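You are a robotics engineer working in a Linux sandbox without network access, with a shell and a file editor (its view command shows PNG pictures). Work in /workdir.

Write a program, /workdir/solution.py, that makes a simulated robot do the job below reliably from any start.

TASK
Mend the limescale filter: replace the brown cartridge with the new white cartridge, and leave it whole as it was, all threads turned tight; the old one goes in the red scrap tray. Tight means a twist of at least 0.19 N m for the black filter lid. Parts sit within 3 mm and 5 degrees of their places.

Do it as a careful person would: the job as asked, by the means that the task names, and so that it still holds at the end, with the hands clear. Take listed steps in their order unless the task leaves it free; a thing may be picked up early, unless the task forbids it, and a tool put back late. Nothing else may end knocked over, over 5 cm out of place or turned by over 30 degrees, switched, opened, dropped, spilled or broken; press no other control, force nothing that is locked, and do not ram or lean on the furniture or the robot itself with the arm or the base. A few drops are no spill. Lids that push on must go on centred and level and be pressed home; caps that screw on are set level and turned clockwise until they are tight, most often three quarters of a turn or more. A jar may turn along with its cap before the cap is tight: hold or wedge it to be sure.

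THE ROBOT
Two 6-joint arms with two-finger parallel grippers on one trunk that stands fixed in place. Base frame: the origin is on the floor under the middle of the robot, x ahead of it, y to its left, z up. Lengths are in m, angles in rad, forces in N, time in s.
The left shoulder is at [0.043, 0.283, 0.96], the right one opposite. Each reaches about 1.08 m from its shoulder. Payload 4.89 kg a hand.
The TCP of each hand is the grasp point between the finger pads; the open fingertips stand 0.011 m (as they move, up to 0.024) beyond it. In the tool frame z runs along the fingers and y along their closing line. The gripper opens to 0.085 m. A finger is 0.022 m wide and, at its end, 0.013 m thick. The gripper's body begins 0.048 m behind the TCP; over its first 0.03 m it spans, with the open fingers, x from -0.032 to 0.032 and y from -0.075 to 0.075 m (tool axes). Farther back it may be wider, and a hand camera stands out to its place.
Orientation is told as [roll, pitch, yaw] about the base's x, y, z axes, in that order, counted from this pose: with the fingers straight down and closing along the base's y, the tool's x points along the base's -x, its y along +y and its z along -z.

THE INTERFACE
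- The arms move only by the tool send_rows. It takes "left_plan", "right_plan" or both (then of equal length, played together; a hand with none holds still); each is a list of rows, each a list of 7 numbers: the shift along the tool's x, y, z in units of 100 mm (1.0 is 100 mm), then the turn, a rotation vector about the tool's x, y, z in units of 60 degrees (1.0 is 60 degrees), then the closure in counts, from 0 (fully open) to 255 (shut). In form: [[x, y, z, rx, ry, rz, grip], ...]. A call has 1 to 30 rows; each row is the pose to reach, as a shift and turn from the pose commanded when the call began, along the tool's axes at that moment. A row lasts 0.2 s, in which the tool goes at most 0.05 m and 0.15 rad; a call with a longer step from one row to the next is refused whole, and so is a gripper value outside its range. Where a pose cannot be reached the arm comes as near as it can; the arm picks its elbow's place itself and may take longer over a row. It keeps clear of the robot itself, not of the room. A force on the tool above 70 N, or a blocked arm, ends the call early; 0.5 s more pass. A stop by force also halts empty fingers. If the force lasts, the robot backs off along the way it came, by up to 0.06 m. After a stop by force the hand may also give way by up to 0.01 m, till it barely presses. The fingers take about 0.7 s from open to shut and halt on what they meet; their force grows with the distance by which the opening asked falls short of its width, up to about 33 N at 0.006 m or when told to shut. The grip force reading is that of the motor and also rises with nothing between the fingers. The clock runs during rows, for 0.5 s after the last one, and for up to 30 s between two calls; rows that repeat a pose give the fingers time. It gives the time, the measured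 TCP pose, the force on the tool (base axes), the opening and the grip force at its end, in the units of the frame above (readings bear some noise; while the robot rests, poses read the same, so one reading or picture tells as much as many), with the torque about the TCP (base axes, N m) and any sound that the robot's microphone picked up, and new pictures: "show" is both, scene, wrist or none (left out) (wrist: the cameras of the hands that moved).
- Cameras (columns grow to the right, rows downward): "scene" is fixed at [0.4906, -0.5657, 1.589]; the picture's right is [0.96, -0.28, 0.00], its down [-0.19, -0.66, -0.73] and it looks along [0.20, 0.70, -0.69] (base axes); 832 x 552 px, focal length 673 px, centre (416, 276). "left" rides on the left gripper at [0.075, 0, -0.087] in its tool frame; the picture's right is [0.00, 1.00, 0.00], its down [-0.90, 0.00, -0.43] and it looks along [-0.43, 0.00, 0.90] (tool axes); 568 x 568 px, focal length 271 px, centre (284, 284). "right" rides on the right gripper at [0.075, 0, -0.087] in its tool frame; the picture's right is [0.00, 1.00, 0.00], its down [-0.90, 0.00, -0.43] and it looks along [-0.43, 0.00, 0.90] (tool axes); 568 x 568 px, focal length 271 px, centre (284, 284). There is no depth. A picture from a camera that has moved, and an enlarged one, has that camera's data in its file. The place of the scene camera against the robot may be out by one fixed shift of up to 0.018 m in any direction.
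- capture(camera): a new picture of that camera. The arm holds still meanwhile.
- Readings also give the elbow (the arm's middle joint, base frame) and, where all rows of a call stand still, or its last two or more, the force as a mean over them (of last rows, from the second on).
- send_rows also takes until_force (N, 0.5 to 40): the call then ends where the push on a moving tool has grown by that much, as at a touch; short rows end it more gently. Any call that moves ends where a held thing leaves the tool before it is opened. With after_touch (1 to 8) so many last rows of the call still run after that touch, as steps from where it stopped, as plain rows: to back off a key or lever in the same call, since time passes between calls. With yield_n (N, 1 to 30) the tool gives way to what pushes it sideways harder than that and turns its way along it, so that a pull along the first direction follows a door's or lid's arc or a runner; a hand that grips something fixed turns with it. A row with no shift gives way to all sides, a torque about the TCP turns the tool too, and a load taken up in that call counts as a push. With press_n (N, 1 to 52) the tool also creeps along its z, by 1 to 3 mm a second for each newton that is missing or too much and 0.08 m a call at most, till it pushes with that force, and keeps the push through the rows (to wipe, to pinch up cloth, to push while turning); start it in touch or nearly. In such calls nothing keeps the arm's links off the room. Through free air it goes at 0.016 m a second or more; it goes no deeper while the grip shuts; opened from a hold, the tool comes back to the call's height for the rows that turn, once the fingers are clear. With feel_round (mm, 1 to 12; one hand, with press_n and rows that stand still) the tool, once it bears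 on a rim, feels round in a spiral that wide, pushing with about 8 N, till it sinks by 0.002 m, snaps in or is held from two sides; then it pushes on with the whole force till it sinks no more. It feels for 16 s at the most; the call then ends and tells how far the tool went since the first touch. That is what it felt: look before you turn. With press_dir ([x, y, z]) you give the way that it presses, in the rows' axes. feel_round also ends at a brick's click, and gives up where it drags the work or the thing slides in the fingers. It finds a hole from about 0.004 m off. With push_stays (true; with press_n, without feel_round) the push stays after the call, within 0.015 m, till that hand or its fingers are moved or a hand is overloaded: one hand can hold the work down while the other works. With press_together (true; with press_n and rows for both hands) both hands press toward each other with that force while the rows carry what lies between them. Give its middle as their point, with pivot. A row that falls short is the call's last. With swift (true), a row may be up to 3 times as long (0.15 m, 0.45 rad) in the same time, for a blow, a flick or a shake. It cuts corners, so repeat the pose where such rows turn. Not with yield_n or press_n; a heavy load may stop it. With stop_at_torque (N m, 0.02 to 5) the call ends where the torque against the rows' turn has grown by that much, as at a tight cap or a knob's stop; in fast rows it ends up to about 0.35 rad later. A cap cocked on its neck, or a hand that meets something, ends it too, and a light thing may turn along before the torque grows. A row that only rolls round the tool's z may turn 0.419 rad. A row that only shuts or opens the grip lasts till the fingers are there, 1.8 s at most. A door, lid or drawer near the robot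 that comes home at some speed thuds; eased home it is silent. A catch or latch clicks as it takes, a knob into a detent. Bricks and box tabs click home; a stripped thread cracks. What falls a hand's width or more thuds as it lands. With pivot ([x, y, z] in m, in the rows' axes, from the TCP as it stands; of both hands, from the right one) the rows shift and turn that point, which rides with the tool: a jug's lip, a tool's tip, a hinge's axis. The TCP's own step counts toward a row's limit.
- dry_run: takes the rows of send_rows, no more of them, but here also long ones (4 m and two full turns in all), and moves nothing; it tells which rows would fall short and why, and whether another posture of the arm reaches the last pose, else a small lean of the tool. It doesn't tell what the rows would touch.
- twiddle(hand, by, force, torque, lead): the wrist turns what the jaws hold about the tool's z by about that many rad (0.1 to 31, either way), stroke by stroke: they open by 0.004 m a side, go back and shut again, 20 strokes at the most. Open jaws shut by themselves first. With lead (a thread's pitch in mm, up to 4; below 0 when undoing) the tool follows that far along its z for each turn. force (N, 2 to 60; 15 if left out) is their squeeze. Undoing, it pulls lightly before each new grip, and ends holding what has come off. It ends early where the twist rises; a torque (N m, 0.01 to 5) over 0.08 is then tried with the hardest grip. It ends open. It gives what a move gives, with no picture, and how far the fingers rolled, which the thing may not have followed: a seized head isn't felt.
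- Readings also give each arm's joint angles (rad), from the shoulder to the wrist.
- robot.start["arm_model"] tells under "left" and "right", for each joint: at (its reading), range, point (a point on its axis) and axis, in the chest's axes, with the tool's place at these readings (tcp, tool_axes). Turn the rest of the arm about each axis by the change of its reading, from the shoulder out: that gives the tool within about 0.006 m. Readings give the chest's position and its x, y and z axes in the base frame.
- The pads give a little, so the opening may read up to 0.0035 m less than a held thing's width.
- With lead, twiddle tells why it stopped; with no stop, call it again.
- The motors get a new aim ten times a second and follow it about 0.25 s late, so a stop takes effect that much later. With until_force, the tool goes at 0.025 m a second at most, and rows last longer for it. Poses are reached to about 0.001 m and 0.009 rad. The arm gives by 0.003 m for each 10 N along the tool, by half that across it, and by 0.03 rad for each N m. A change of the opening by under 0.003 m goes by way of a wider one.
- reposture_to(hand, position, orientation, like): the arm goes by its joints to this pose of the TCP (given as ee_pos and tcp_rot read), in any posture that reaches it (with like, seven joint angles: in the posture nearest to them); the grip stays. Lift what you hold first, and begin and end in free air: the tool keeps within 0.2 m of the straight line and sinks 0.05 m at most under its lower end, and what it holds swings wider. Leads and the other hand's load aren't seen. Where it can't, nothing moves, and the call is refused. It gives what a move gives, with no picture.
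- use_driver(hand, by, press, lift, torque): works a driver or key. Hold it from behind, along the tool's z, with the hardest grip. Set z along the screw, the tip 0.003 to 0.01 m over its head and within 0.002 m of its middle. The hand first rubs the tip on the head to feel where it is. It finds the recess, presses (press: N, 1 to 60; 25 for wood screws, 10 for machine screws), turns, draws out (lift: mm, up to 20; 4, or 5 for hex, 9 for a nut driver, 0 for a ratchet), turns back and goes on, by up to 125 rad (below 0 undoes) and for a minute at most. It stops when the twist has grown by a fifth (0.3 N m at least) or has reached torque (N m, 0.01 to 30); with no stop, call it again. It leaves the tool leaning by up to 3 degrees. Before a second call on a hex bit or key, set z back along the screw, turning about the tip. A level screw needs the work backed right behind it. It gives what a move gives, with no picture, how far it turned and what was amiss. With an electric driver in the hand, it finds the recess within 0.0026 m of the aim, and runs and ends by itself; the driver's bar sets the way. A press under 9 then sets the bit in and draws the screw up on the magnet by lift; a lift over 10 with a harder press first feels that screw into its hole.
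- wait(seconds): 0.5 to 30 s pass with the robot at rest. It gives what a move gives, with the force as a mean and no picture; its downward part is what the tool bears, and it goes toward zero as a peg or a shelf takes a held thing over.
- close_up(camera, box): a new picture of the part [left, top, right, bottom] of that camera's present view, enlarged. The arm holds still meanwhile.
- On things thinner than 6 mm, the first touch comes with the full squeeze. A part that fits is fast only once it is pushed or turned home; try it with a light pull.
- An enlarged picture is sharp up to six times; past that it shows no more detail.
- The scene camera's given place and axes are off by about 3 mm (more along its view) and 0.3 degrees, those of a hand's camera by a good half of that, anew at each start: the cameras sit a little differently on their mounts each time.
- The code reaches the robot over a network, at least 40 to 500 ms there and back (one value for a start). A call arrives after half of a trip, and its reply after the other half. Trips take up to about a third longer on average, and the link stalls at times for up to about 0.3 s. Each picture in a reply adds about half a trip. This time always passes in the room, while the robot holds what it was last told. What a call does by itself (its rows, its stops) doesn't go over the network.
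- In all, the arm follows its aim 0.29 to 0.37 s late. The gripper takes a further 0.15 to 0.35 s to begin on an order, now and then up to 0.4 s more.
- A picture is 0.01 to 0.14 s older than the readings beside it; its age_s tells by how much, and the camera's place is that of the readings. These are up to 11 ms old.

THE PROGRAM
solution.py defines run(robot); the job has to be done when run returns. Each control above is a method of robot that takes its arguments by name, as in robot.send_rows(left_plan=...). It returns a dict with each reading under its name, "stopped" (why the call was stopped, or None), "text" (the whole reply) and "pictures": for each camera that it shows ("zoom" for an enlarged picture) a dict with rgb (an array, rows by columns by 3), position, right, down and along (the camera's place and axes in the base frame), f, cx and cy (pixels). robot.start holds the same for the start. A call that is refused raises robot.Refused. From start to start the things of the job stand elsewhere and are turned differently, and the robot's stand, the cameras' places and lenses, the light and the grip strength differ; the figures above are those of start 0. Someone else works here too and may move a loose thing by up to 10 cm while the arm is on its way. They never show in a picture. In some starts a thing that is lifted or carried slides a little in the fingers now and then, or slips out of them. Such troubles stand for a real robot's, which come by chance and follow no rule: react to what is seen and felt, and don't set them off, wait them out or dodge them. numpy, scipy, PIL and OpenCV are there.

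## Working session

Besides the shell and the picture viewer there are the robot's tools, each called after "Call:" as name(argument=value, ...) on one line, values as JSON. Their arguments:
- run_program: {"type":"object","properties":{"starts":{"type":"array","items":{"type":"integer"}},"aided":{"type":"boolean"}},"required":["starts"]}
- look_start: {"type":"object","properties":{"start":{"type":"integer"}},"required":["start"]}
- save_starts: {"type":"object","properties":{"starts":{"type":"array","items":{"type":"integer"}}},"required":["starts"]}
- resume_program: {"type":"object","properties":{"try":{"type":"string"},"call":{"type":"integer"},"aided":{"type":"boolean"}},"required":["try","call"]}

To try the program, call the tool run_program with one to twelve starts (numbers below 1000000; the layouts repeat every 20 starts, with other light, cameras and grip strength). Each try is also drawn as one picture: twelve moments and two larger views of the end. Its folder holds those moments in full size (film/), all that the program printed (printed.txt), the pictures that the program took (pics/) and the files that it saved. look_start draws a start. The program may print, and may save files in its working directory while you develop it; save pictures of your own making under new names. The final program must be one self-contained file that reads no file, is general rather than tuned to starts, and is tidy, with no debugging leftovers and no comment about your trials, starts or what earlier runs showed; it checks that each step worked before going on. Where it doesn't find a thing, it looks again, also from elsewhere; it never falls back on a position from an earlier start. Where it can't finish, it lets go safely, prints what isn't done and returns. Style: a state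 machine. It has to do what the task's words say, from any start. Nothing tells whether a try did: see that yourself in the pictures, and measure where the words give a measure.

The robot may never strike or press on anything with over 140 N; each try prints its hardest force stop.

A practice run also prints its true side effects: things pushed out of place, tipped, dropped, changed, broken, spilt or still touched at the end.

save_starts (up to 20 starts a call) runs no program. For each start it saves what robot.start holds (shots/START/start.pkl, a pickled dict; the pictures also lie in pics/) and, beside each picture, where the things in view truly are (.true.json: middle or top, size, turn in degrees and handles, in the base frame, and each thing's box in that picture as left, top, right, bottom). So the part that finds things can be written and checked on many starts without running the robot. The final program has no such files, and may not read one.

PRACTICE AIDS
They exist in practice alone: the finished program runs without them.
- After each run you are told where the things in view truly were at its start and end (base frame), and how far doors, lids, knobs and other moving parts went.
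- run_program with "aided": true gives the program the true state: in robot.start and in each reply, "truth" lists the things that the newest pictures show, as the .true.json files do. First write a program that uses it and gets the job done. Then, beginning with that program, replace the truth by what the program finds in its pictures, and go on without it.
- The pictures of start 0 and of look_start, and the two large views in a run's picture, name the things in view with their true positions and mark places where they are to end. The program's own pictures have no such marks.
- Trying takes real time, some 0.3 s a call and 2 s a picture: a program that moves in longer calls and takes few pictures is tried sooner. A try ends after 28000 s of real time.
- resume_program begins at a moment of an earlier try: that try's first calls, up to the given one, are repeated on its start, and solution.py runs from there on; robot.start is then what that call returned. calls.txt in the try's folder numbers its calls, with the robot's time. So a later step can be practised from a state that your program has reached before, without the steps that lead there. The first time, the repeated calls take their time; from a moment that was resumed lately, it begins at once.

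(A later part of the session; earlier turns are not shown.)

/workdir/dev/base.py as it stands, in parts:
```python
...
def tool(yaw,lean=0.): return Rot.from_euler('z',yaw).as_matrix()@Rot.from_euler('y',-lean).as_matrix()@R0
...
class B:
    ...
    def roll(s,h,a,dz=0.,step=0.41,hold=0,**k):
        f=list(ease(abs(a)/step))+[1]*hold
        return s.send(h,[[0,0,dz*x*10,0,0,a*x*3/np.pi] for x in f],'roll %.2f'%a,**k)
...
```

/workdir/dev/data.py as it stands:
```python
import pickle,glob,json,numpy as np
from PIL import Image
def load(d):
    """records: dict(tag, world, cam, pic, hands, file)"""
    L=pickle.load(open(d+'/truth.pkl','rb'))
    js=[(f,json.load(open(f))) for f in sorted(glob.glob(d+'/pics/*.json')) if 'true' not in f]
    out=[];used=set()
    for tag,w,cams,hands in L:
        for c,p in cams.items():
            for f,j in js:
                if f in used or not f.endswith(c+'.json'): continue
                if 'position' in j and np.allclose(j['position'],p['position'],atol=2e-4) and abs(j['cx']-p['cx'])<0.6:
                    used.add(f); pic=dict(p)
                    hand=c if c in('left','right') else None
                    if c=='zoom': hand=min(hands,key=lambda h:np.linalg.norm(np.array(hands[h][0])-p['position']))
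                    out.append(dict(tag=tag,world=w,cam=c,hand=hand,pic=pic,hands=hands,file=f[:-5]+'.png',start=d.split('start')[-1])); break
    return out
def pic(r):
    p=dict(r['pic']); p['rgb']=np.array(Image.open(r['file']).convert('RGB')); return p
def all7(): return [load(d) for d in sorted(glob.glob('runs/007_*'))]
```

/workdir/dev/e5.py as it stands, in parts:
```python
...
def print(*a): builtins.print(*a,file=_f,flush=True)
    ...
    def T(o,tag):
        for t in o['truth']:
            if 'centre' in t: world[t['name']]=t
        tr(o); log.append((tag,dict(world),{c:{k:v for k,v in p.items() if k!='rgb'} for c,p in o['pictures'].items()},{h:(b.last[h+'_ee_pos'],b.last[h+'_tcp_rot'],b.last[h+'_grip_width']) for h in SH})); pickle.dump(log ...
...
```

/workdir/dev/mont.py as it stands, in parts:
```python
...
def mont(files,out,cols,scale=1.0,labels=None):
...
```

View /workdir/view/a.png

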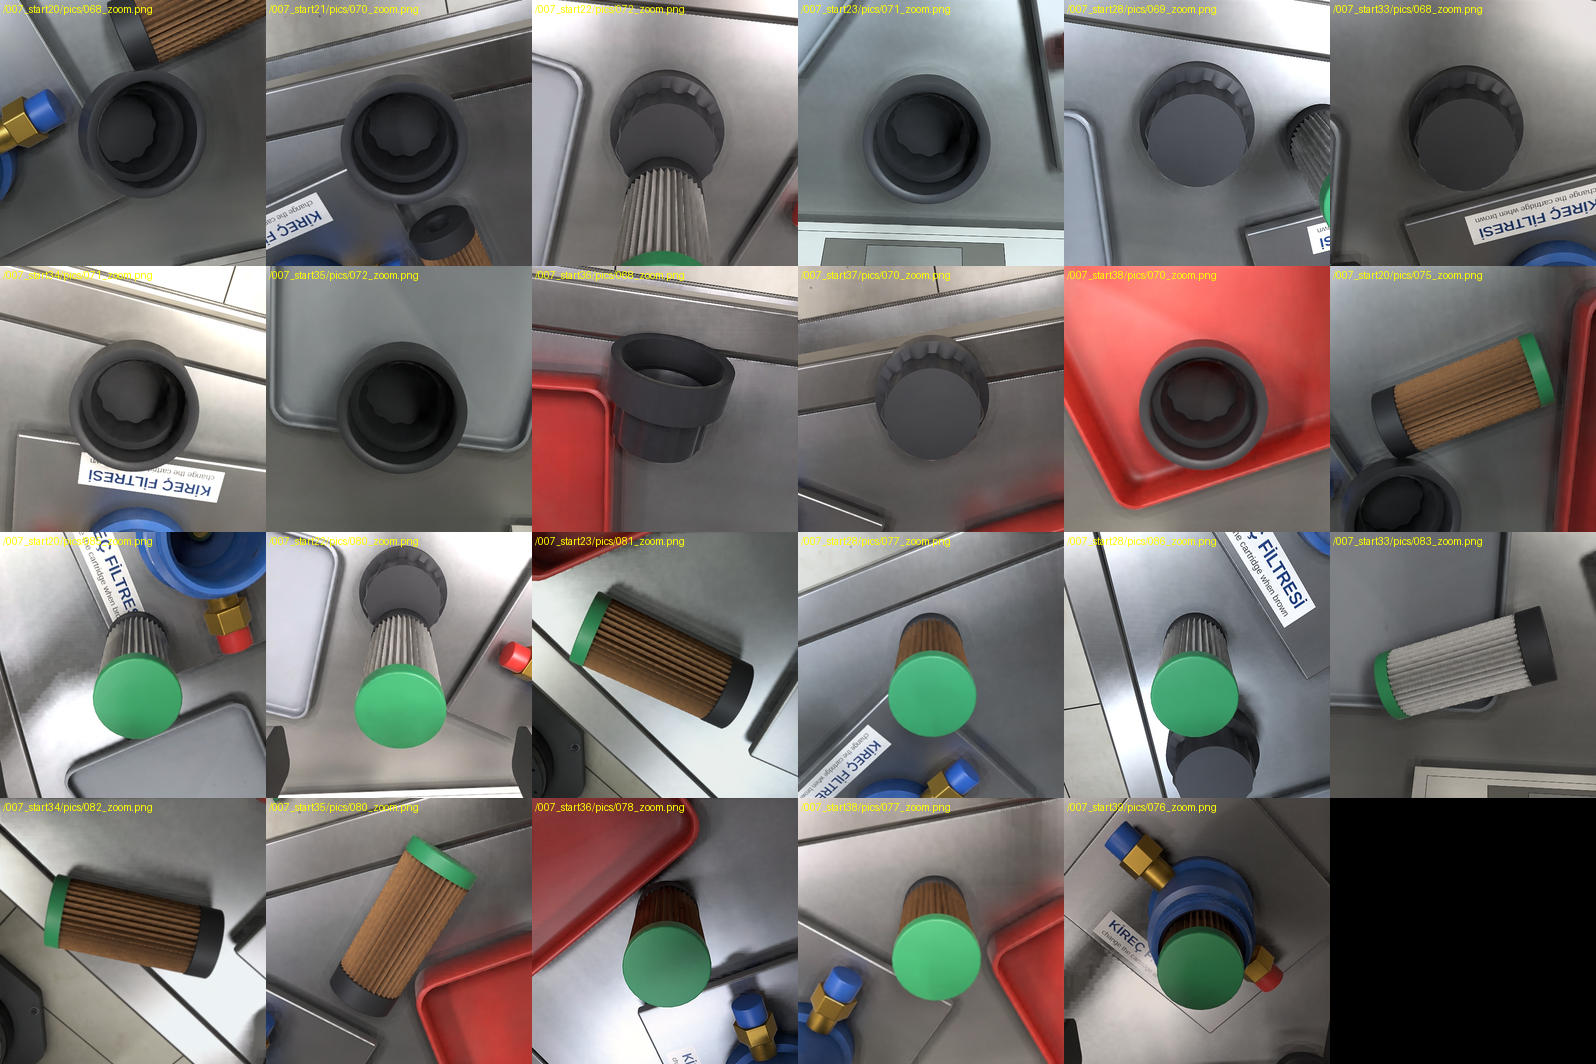

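```bash
cd /workdir; cat > dev/vis.py <<'E'
from dataclasses import dataclass, replace

import cv2
import numpy as np
from scipy.spatial.transform import Rotation

UP = np.array([0.0, 0.0, 1.0])

# A shape is a stack of convex round sections: (colour, [(radius, height), ...]).
HOUSING = (
    ("blue", ((0.037, 0.010), (0.037, 0.016))),
    ("blue", ((0.032, 0.016), (0.032, 0.072))),
    ("blue", ((0.027, 0.072), (0.027, 0.095))),
)
LID = (
    ("dark", ((0.033, 0.0), (0.033, 0.020))),
    ("dark", ((0.027, 0.020), (0.027, 0.050))),
)
CARTRIDGE = (
    ("dark", ((0.0205, 0.0), (0.0205, 0.013))),
    ("pleats", ((0.020, 0.013), (0.020, 0.087))),
    ("green", ((0.0205, 0.087), (0.0205, 0.095))),
)


def unit(v):
    return v / np.maximum(np.linalg.norm(v, axis=-1, keepdims=True), 1e-12)


def heading(angle):
    return np.array([np.cos(angle), np.sin(angle), 0.0])


def tool_axes(rpy):
    return Rotation.from_euler("xyz", rpy).as_matrix() * [-1, 1, -1]


def fingertip(opening):
    return 0.024 - 0.013 * (opening / 0.085) ** 2.3


class View:
    """A hand camera's picture, with the camera's place and the part that the gripper hides."""

    def __init__(self, picture, tcp, axes, opening, bias=np.zeros(3)):
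        self.rgb = cv2.GaussianBlur(np.asarray(picture["rgb"], np.float32), (0, 0), 0.7)
        self.position = np.asarray(picture["position"]) + axes @ bias
        self.axes = np.array([picture["right"], picture["down"], picture["along"]])
        self.focal = picture["f"]
        self.centre = np.array([picture["cx"], picture["cy"]]) - 0.5
        self.tool = axes
        self.shades = {}
        self.clear = np.ones(self.rgb.shape[:2], np.float32)
        half, tip = opening / 2, fingertip(opening)
        boxes = [(0.038, -0.05, 0.05, -0.078, -0.047)]
        for side in (-1, 1):
            boxes.append((0.013, side * (half - 0.002), side * (half + 0.016), -0.05, tip + 0.003))
            boxes.append((0.021, side * (half - 0.004), side * (half + 0.034), -0.07, tip - 0.042))
        for x, y0, y1, z0, z1 in boxes:
            corners = np.array([[a, b, c] for a in (-x, x) for b in (y0, y1) for c in (z0, z1)])
            hull = cv2.convexHull(self.project(tcp + corners @ axes.T).astype(np.int32))
            cv2.fillConvexPoly(self.clear, hull, 0)

    def project(self, points):
        local = (points - self.position) @ self.axes.T
        return self.centre + self.focal * local[..., :2] / np.maximum(local[..., 2:], 0.005)

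    def ray(self, pixels):
        flat = (pixels - self.centre) / self.focal
        return unit(flat @ self.axes[:2] + self.axes[2])

    def on_level(self, pixels, z):
        ray = self.ray(pixels)
        return self.position + ray * (z - self.position[2]) / np.minimum(ray[..., 2:], -0.05)

    def shade(self, colour):
        """A picture that is the brighter the more a pixel has of the colour."""
        if colour not in self.shades:
            r, g, b = cv2.split(self.rgb)
            value = np.maximum(np.maximum(r, g), b) + 8
            self.shades[colour] = {
                "green": lambda: (g - np.maximum(r, b)) / value,
                "blue": lambda: (b - np.maximum(r, 2 * g - b)) / value,
                "red": lambda: (r - g - 2 * np.abs(g - b)) / value,
                "brown": lambda: (r - b) / value,
                "dark": lambda: -np.log(value),
            }[colour]()
        return self.shades[colour]

    def sample(self, image, points):
        pixels = self.project(points).astype(np.float32)
        grid = pixels.reshape(len(pixels), -1, 2)
        return cv2.remap(image, grid, None, cv2.INTER_LINEAR).reshape(pixels.shape[:-1])

    def blobs(self, colour, least):
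        mask = ((self.shade(colour) > least) & (self.clear > 0)).astype(np.uint8)
        contours, _ = cv2.findContours(mask, cv2.RETR_EXTERNAL, cv2.CHAIN_APPROX_NONE)
        return [c[:, 0].astype(float) for c in contours if cv2.contourArea(c) > 12]


@dataclass
class Part:
    """A round part: its shape, the middle of its foot, its axis and how well pictures bear it out."""

    shape: tuple
    foot: np.ndarray
    axis: np.ndarray
    support: float = 0.0

    @property
    def height(self):
        return self.shape[-1][1][-1][1]

    @property
    def middle(self):
        return self.foot + self.axis * self.height / 2

    @property
    def tilt(self):
        return np.arccos(np.clip(self.axis[2], -1, 1))

    @property
    def lowest(self):
        rings = [ring for _, section in self.shape for ring in section]
        return self.foot[2] + min(h * self.axis[2] - r * np.sin(self.tilt) for r, h in rings)

    def circle(self, count=40):
        across = unit(np.cross(self.axis, [0.6, 0.64, 0.48]))
        turn = np.linspace(0, 2 * np.pi, count, endpoint=False)[:, None]
        return np.cos(turn) * across + np.sin(turn) * np.cross(self.axis, across)

    def outline(self, view, spacing=0.004):
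        """Per section: its colour, the visible points of its outline and their outward normals."""
        circle = self.circle()
        eye = (view.position - self.foot) @ self.axis
        hulls = []
        for _, rings in self.shape:
            points = np.vstack([self.foot + self.axis * h + circle * r for r, h in rings])
            pixels = view.project(points).astype(np.float32)
            order = cv2.convexHull(pixels, returnPoints=False)[:, 0]
            hulls.append((points[order], pixels[order]))
        edges = []
        for i, (colour, rings) in enumerate(self.shape):
            if colour is None or len(hulls[i][0]) < 3:
                continue
            loop = np.vstack([hulls[i][0], hulls[i][0][:1]])
            sight = unit(loop - view.position)
            run = np.r_[0, np.cumsum(np.linalg.norm(np.diff(sight, axis=0), axis=1))]
            at = np.arange(0, run[-1], spacing / np.linalg.norm(loop[0] - view.position))
            k = np.searchsorted(run, at, "right") - 1
            step = loop[k + 1] - loop[k]
            points = loop[k] + step * ((at - run[k]) / (run[k + 1] - run[k]))[:, None]
            normals = unit(np.cross(step, points - view.position))
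            keep = view.sample(view.clear, points) > 0.99
            probes = view.project(points + normals * 0.0015)
            for j, (other, others) in enumerate(self.shape):
                in_front = (j > i) == (eye > (rings[-1][1] if j > i else rings[0][1]))
                if j != i and (other == colour or in_front):
                    keep &= ~inside(hulls[j][1], probes)
            edges.append((colour, points[keep], normals[keep]))
        return edges


def inside(hull, pixels):
    sides = np.roll(hull, -1, axis=0) - hull
    to = pixels[:, None] - hull
    return (sides[:, 0] * to[..., 1] - sides[:, 1] * to[..., 0] >= 0).all(axis=1)
E
cat > dev/ov.py <<'E'
import numpy as np,cv2
from data import *
def mkview(V,r,bias=np.zeros(3)):
    p,rp,w=r['hands'][r['hand']]
    return V.View(pic(r),np.array(p),V.tool_axes(rp),w,bias)
def draw(v,parts,mask=True,k=1):
    im=np.clip(v.rgb,0,255).astype(np.uint8).copy()
    if mask: im[...,0]=np.where(v.clear<1,np.minimum(im[...,0].astype(int)+60,255),im[...,0])
    im=cv2.resize(im,None,fx=k,fy=k,interpolation=cv2.INTER_CUBIC)
    for P in parts:
        for e in P.outline(v):
            c,pts,n=e[:3]
            for a,b in zip(v.project(pts),v.project(pts+n*0.002)):
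                a=(a+.5)*k-.5;b=(b+.5)*k-.5
                cv2.line(im,tuple((a*16).astype(int)),tuple((b*16).astype(int)),(255,255,0),1,cv2.LINE_AA,4)
    return im
E
python3 - <<'E'
import sys; sys.path.insert(0,'dev')
from ov import *; import vis as V; from mont import mont
A=all7(); R=A[4]; ims=[]
for r in R:
    if r['hand'] and r['tag'] in('housing closed zoom','housing closed at','lid held','housing old zoom','old held','housing empty','white zoom','black filter lid zoom'):
        v=mkview(V,r); w=r['world']; P=[]
        P.append(V.Part(V.HOUSING,np.array(w['limescale filter housing']['centre'][:2]+[0.84]),V.UP))
        for n,s in(('black filter lid',V.LID),('white cartridge',V.CARTRIDGE),('brown cartridge',V.CARTRIDGE)):
            if n in w and w[n]['tilt']<3: P.append(V.Part(s,np.array(w[n]['centre'])-[0,0,w[n]['size'][2]/2],V.UP))
        ims.append(draw(v,P))
mont(ims[:9],'view/a.png',3,0.95)
E
```

```text
(no output)
```

View /workdir/view/a.png

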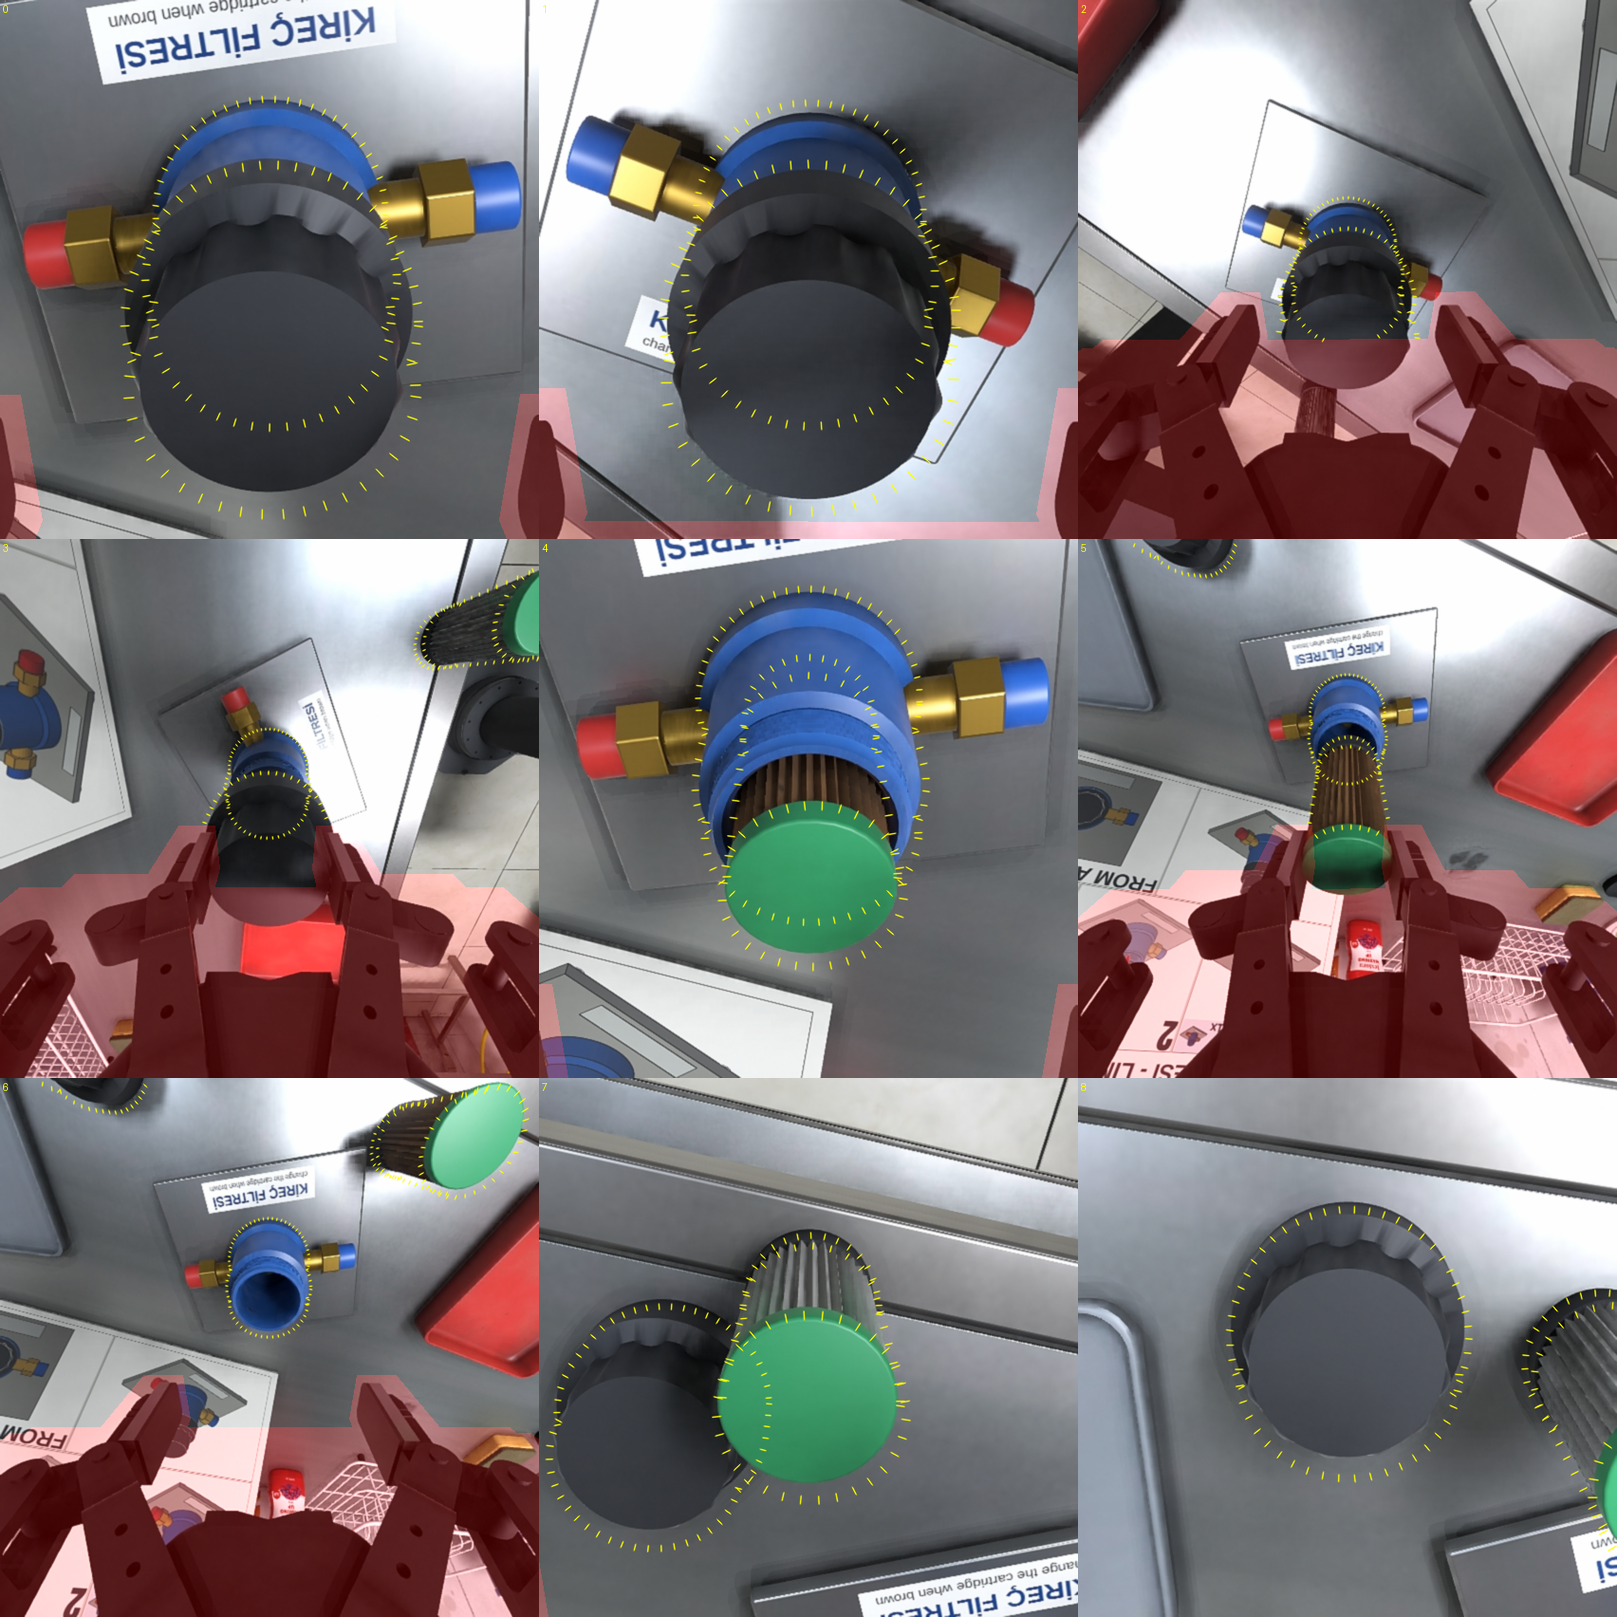

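```bash
cd /workdir; python3 - <<'E'
s=open('dev/vis.py').read()
a=s.index("        half, tip = opening / 2"); b=s.index("    def project(self")
s=s[:a]+'''        half, tip = opening / 2, fingertip(opening)
        blocks = [[(0.018, y, z) for y in (-0.06, 0.06) for z in (-0.07, -0.049)]]
        for side in (-1, 1):
            pad = [(0.0125, side * (half + y), tip + z) for y in (-0.0015, 0.011) for z in (0.002, -0.04)]
            links = [(0.02, side * y, z) for y, z in ((0.012, -0.06), (half + 0.05, -0.06), (half + 0.03, -0.025))]
            blocks += [pad, pad[1::2] + links]
        for block in blocks:
            corners = np.vstack([block, np.multiply(block, [-1, 1, 1])])
            hull = cv2.convexHull(self.project(tcp + corners @ axes.T).astype(np.int32))
            cv2.fillConvexPoly(self.clear, hull, 0)

'''+s[b:]
s=s.replace("return cv2.remap(image, grid, None, cv2.INTER_LINEAR).reshape(pixels.shape[:-1])","values = cv2.remap(image, grid, None, cv2.INTER_LINEAR, borderMode=cv2.BORDER_REPLICATE)\n        return values.reshape(pixels.shape[:-1])")
s=s.replace("            cv2.fillConvexPoly(self.clear, hull, 0)\n","            cv2.fillConvexPoly(self.clear, hull, 0)\n        self.clear[[0, -1]] = self.clear[:, [0, -1]] = 0\n")
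s=s.replace('("pleats",','(None,')
s+='''

CONTRAST = {"green": 0.25, "blue": 0.25, "dark": 0.2}


def agreement(part, views, moves, blur):
    """How well the outline lies on edges of its colour after each small move (shift, turn)."""
    total, count = np.zeros(len(moves)), 0
    for view in views:
        gap = max(blur, 1.3 * np.linalg.norm(part.middle - view.position) / view.focal)
        for colour, points, normals in part.outline(view):
            if len(points):
                moved = points + moves[:, None, :3] + np.cross(moves[:, None, 3:], points - part.middle)
                shade = view.shade(colour)
                step = view.sample(shade, moved - normals * gap) - view.sample(shade, moved + normals * gap)
                total += np.tanh(step / CONTRAST[colour]).sum(axis=1)
                count += len(points)
    return total / max(count, 30)


def fit(part, views, shift, rise=0.0, turn=0.0, rounds=7):
    """Moves a part onto its outline in the views, by about as much as shift, rise and turn allow."""
    dice = np.random.default_rng(0)
    prior = np.array([shift, shift, rise, turn, turn, turn])
    spread, gone = np.eye(6), np.zeros(6)
    for _ in range(rounds):
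        steps = dice.standard_normal((240, 6)) @ spread.T
        steps[0] = 0
        blur = 0.3 * np.linalg.norm(spread[:2] * shift, 2)
        score = agreement(part, views, steps * prior, blur) - 0.006 * ((gone + steps) ** 2) @ (prior > 0)
        best = steps[np.argsort(-score)[:16]]
        step = np.average(best, axis=0, weights=1 / np.arange(1, 17))
        spread = np.linalg.cholesky(0.8 * np.cov(best.T) + 0.12 * spread @ spread.T)
        gone += step
        axis = Rotation.from_rotvec(step[3:] * turn).apply(part.axis)
        part = Part(part.shape, part.middle + step[:3] * prior[:3] - axis * part.height / 2, axis)
    part.support = agreement(part, views, np.zeros((1, 6)), 0)[0]
    return part
'''
open('dev/vis.py','w').write(s)
E
cat > dev/cal.py <<'E'
import sys,time; sys.path.insert(0,'dev')
from ov import *; import vis as V; from mont import mont
A=all7()
def items(tags,name,z=None):
    out=[]
    for R in A:
        for r in R:
            if r['tag'] in tags and name in r['world'] and r['world'][name]['tilt']<1:
                w=r['world'][name]; out.append((mkview(V,r),np.array(w['centre'])-[0,0,w['size'][2]/2],r))
    return out
def tune(make,x,I,names,steps=(0.001,0.0005)):
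    x=np.array(x,float)
    def fits(x): return [V.fit(V.Part(make(x),f,V.UP),[v],0.003,0.001) for v,f,r in I]
    for st in steps:
      for rep in range(2):
        P=fits(x)
        mv=np.array([[a,b,0,0,0,0] for a in(-1,0,1) for b in (-1,0,1)])*0.0004
        def sc(x): return np.mean([V.agreement(V.Part(make(x),p.foot,V.UP),[v],mv,0).max() for p,(v,f,r) in zip(P,I)])
        b=sc(x)
        for i in range(len(x)):
            for d in(st,-st):
                while True:
                    y=x.copy(); y[i]+=d; s=sc(y)
                    if s>b+0.002: x,b=y,s
                    else: break
        print(round(b,3),dict(zip(names,np.round(x,4))),np.round(np.mean([v.tool.T@(p.foot-f) for p,(v,f,r) in zip(P,I)],0)*1e3,2),flush=True)
    return x
I=items(('housing closed zoom','black filter lid zoom'),'black filter lid')
tune(lambda x:(("dark",((x[0],0),(x[0],x[1]),(x[2],x[3]))),("dark",((x[2],x[3]),(x[4],x[5]),(x[6],0.05)))),[0.033,0.018,0.028,0.022,0.027,0.046,0.024],I,'r h1 r2 h2 r3 h3 r4'.split())
I=items(('housing old zoom',),'brown cartridge')+items(('white zoom',),'white cartridge')
tune(lambda x:((None,((0.02,0),(0.02,x[1]))),("green",((x[0],x[1]),(x[0],x[2]),(x[3],0.095)))),[0.0205,0.087,0.093,0.019],I,'r h1 h2 r2'.split())
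I=items(('housing empty',),'limescale filter housing')
tune(lambda x:(("blue",((x[0],x[1]),(x[0],x[2]))),("blue",((x[3],x[2]),(x[3],x[4]),(x[5],x[6]))),("blue",((x[5],x[6]),(x[7],0.095)))),[0.037,0.01,0.016,0.032,0.07,0.027,0.075,0.027],I,'rf h0 h1 rb h2 rn h3 rt'.split())
E
time python3 dev/cal.py
```

```text
0.734 {'r': np.float64(0.033), 'h1': np.float64(0.02), 'r2': np.float64(0.029), 'h2': np.float64(0.022), 'r3': np.float64(0.026), 'h3': np.float64(0.047), 'r4': np.float64(0.024)} [ 0.11  0.28 -0.56]
0.792 {'r': np.float64(0.033), 'h1': np.float64(0.02), 'r2': np.float64(0.028), 'h2': np.float64(0.022), 'r3': np.float64(0.026), 'h3': np.float64(0.047), 'r4': np.float64(0.024)} [ 0.09  0.24 -0.81]
0.794 {'r': np.float64(0.033), 'h1': np.float64(0.02), 'r2': np.float64(0.028), 'h2': np.float64(0.022), 'r3': np.float64(0.026), 'h3': np.float64(0.047), 'r4': np.float64(0.024)} [ 0.09  0.24 -0.8 ]
0.794 {'r': np.float64(0.033), 'h1': np.float64(0.02), 'r2': np.float64(0.028), 'h2': np.float64(0.022), 'r3': np.float64(0.026), 'h3': np.float64(0.047), 'r4': np.float64(0.024)} [ 0.09  0.24 -0.8 ]
0.747 {'r': np.float64(0.0205), 'h1': np.float64(0.086), 'h2': np.float64(0.093), 'r2': np.float64(0.019)} [ 0.44 -0.02 -1.83]
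0.77 {'r': np.float64(0.0205), 'h1': np.float64(0.086), 'h2': np.float64(0.093), 'r2': np.float64(0.019)} [ 0.04 -0.03 -1.41]
0.774 {'r': np.float64(0.0205), 'h1': np.float64(0.0855), 'h2': np.float64(0.093), 'r2': np.float64(0.019)} [ 0.04 -0.03 -1.41]
0.781 {'r': np.float64(0.0205), 'h1': np.float64(0.0855), 'h2': np.float64(0.093), 'r2': np.float64(0.019)} [-0.15 -0.02 -1.18]
0.805 {'rf': np.float64(0.036), 'h0': np.float64(0.01), 'h1': np.float64(0.027), 'rb': np.float64(0.033), 'h2': np.float64(0.07), 'rn': np.float64(0.028), 'h3': np.float64(0.075), 'rt': np.float64(0.026)} [-1.25  0.51  1.48]
0.811 {'rf': np.float64(0.036), 'h0': np.float64(0.01), 'h1': np.float64(0.028), 'rb': np.float64(0.033), 'h2': np.float64(0.07), 'rn': np.float64(0.028), 'h3': np.float64(0.075), 'rt': np.float64(0.026)} [-0.78  0.39  0.28]
0.813 {'rf': np.float64(0.036), 'h0': np.float64(0.0105), 'h1': np.float64(0.028), 'rb': np.float64(0.033), 'h2': np.float64(0.07), 'rn': np.float64(0.028), 'h3': np.float64(0.075), 'rt': np.float64(0.026)} [-0.81  0.39  0.34]
0.813 {'rf': np.float64(0.036), 'h0': np.float64(0.0105), 'h1': np.float64(0.028), 'rb': np.float64(0.033), 'h2': np.float64(0.07), 'rn': np.float64(0.028), 'h3': np.float64(0.075), 'rt': np.float64(0.026)} [-0.76  0.4   0.26]
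real	0m26.553s
user	0m13.238s
sys	0m12.790s
```

```bash
cd /workdir; python3 - <<'E'
s=open('dev/vis.py').read()
a=s.index("HOUSING = ("); b=s.index("def unit(")
s=s[:a]+'''HOUSING = (
    ("blue", ((0.036, 0.010), (0.036, 0.021))),
    ("blue", ((0.0325, 0.021), (0.0325, 0.070), (0.028, 0.075))),
    ("blue", ((0.028, 0.075), (0.028, 0.091), (0.026, 0.095))),
)
LID = (
    ("dark", ((0.033, 0.0), (0.033, 0.020), (0.028, 0.022))),
    ("dark", ((0.028, 0.022), (0.026, 0.047), (0.024, 0.050))),
)
CARTRIDGE = (
    ("dark", ((0.0205, 0.0), (0.0205, 0.014))),
    (None, ((0.020, 0.014), (0.020, 0.086))),
    ("green", ((0.0205, 0.086), (0.0205, 0.093), (0.019, 0.095))),
)
LID_SEAT = 0.077
CARTRIDGE_SEAT = 0.025


def raised(shape, by):
    return tuple((colour, tuple((r, h + by) for r, h in rings)) for colour, rings in shape)


CLOSED = HOUSING[:2] + raised(LID, LID_SEAT)
LOADED = HOUSING + raised(((None, ((0.02, 0.07), (0.02, 0.086))), CARTRIDGE[2]), CARTRIDGE_SEAT)


'''+s[b:]
open('dev/vis.py','w').write(s)
E
cat > dev/cal2.py <<'E'
import sys,time; sys.path.insert(0,'dev')
from ov import *; import vis as V; from mont import mont
np.set_printoptions(precision=1,suppress=True,linewidth=200)
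A=all7(); res={}; ims=[]
for R in A:
    rs=[r for r in R if r['tag']=='housing closed zoom']
    H=np.array(rs[0]['world']['limescale filter housing']['centre'][:2]+[0.84])
    vs=[mkview(V,r) for r in rs]; t=time.time()
    P=[V.fit(V.Part(V.CLOSED,H+[0.002,-0.002,0],V.UP),[v],0.004,0.003,rounds=9) for v in vs]; t=time.time()-t
    M=np.vstack([np.c_[np.eye(3)[:,:2],-v.tool] for v in vs]); y=np.concatenate([p.foot-[0,0,0.84] for p in P])
    x=np.linalg.lstsq(M,y,rcond=None)[0]; b=x[2:]
    print(rs[0]['start'],rs[0]['hand'],'err',(x[:2]-H[:2])*1e3,'bias',b*1e3,'res',(M@x-y)*1e3,[round(p.support,2) for p in P],'%.2f'%t)
    H[:2]=x[:2]; hand=rs[0]['hand']
    for r in R:
        if r['hand']!=hand: continue
        w=r['world']; job=None
        if r['tag'].startswith('housing closed'): job=V.CLOSED,H
        if r['tag'].startswith('housing old'): job=V.LOADED,H
        if r['tag']=='housing empty' and r['start']!='39': job=V.HOUSING,H
        for tg,n,s in(('white','white cartridge',V.CARTRIDGE),('lid held','black filter lid',V.LID),('old held','brown cartridge',V.CARTRIDGE),('black filter lid','black filter lid',V.LID),('white cartridge','white cartridge',V.CARTRIDGE),('brown cartridge','brown cartridge',V.CARTRIDGE)):
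            if r['tag'] in(tg,tg+' zoom') and w[n]['tilt']<2 and r['start']!='39': job=s,np.array(w[n]['centre'])-[0,0,w[n]['size'][2]/2]
        if job is None: continue
        v=mkview(V,r,b)
        p=V.fit(V.Part(job[0],job[1]+[0.002,-0.002,0],V.UP),[v],0.004,0.0); q=V.fit(V.Part(job[0],job[1]+[0.002,-0.002,0.002],V.UP),[v],0.004,0.004,rounds=9)
        res.setdefault(r['tag'],[]).append(np.r_[v.tool.T@(p.foot-job[1])*1e3,v.tool.T@(q.foot-job[1])*1e3,p.support*10])
        if r['start']=='28' or r['start']=='33' and 'held' in r['tag']: ims.append(draw(v,[q]))
for k,v in res.items(): print('%-24s'%k,len(v),'mean',np.mean(v,0),'sd',np.std(v,0),'min sup',np.min(v,0)[-1].round(1))
mont(ims[1::2][:9]+ims[-2:],'view/a.png',4,0.72)
E
time python3 dev/cal2.py
```

```text
20 left err [0.4 0.6] bias [-0.1  0.8 -0.4] res [ 0.  -0.   0.2 -0.   0.  -0.2] [np.float64(0.63), np.float64(0.75)] 0.13
21 left err [ 1.1 -0. ] bias [-1.4 -1.6 -0.3] res [ 0.  -0.   0.2 -0.   0.  -0.2] [np.float64(0.58), np.float64(0.76)] 0.13
22 right err [-1.5  0.6] bias [2.8 0.4 0.6] res [ 0.   0.   0.5 -0.  -0.  -0.5] [np.float64(0.55), np.float64(0.63)] 0.13
23 right err [1.5 0.1] bias [-1.2  2.1  0.2] res [ 0.  -0.   0.4 -0.   0.  -0.4] [np.float64(0.75), np.float64(0.6)] 0.11
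28 right err [-1.1 -1. ] bias [-1.  -0.   0.7] res [ 0.  -0.  -0.2 -0.   0.   0.2] [np.float64(0.71), np.float64(0.57)] 0.15
33 right err [-1.1  0.6] bias [ 0.6 -0.8 -0.2] res [ 0.  -0.   0.4 -0.   0.  -0.4] [np.float64(0.59), np.float64(0.57)] 0.14
34 right err [-0.  -1.5] bias [-0.8 -0.6  5. ] res [ 0.  -0.   0.3 -0.   0.  -0.3] [np.float64(0.68), np.float64(0.63)] 0.15
35 right err [1.1 1. ] bias [-2.  -0.2  5.3] res [-0.  -0.   0.7  0.   0.  -0.7] [np.float64(0.55), np.float64(0.65)] 0.15
36 left err [-0.4 -0.6] bias [0.4 0.  2.9] res [ 0.  -0.   0.2 -0.   0.  -0.2] [np.float64(0.74), np.float64(0.64)] 0.19
37 left err [0.7 0.1] bias [ 0.8 -0.9 -0. ] res [ 0.  -0.   0.2 -0.   0.  -0.2] [np.float64(0.63), np.float64(0.68)] 0.12
38 left err [-0.  1.] bias [-1.4 -2.1  0.9] res [ 0.  -0.   0.3 -0.   0.  -0.3] [np.float64(0.61), np.float64(0.65)] 0.13
39 right err [-0.6 -1.8] bias [ 2.8 -1.5 -3.5] res [ 0.  -0.   0.2 -0.   0.  -0.2] [np.float64(0.63), np.float64(0.67)] 0.13
housing closed           24 mean [-0.5 -0.   0.  -0.5 -0.  -0.   7.9] sd [0.2 0.3 0.  0.3 0.3 0.6 0.6] min sup 7.2
housing closed zoom      24 mean [ 0.  -0.   0.   0.  -0.  -0.   6.4] sd [0.1 0.1 0.  0.  0.  0.4 0.6] min sup 5.3
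housing closed at        12 mean [-0.5 -0.1  0.  -0.4 -0.   0.2  6.8] sd [0.2 0.3 0.  0.3 0.3 0.8 0.6] min sup 5.7
lid held                 11 mean [ 0.1  0.3 -0.  -0.3  0.4  0.6  7.9] sd [1.3 1.1 0.  1.2 1.2 1.4 0.7] min sup 6.1
housing old              12 mean [-0.2 -0.   0.  -0.4  0.   1.1  7.5] sd [0.3 0.2 0.1 0.4 0.2 0.7 0.5] min sup 6.8
housing old zoom         12 mean [ 0.  -0.1 -0.  -0.8 -0.   2.3  4.9] sd [0.3 0.2 0.1 0.3 0.2 0.6 0.4] min sup 4.3
old held                 11 mean [ 1.5  0.2 -0.4 -0.   0.   0.9  5.1] sd [1.  0.5 0.3 1.7 0.8 2.2 0.3] min sup 4.7
housing empty            11 mean [-0.3  0.   0.1 -0.6  0.   1.4  8. ] sd [0.3 0.2 0.1 0.4 0.3 1.1 0.6] min sup 7.2
white                    6 mean [ 0.5  0.  -0.   1.6  0.1 -2.9  6.8] sd [1.1 0.8 0.  1.1 0.9 1.  0.4] min sup 6.2
white zoom               6 mean [ 0.3  0.  -0.   0.6  0.  -0.8  6.9] sd [1.1 0.7 0.  1.2 0.7 0.3 0.5] min sup 6.0
black filter lid         8 mean [ 0.3 -0.2  0.   0.5 -0.2 -0.8  8.4] sd [0.9 1.  0.  1.2 1.  1.5 1.2] min sup 6.7
black filter lid zoom    8 mean [ 0.5 -0.2  0.   0.7 -0.2 -0.4  7.4] sd [0.9 0.8 0.  0.8 0.8 0.7 0.9] min sup 6.1
white cartridge          4 mean [-0.  -0.7 -0.   0.6 -0.7 -1.7  7.8] sd [1.4 0.6 0.  1.7 0.6 1.5 0.6] min sup 6.8
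white cartridge zoom     4 mean [-0.1 -0.7 -0.   0.  -0.7 -0.5  7.6] sd [1.2 0.8 0.  1.3 0.8 0.6 0.3] min sup 7.2
brown cartridge          4 mean [ 0.  -0.1  0.   0.7 -0.1 -1.9  7.6] sd [0.6 0.6 0.  1.2 0.5 2.4 0.6] min sup 6.8
brown cartridge zoom     4 mean [-0.2 -0.   0.   0.2 -0.  -0.9  7.5] sd [0.5 0.5 0.  0.6 0.5 0.6 0.3] min sup 7.0
real	0m24.234s
user	0m21.530s
sys	0m0.517s
```

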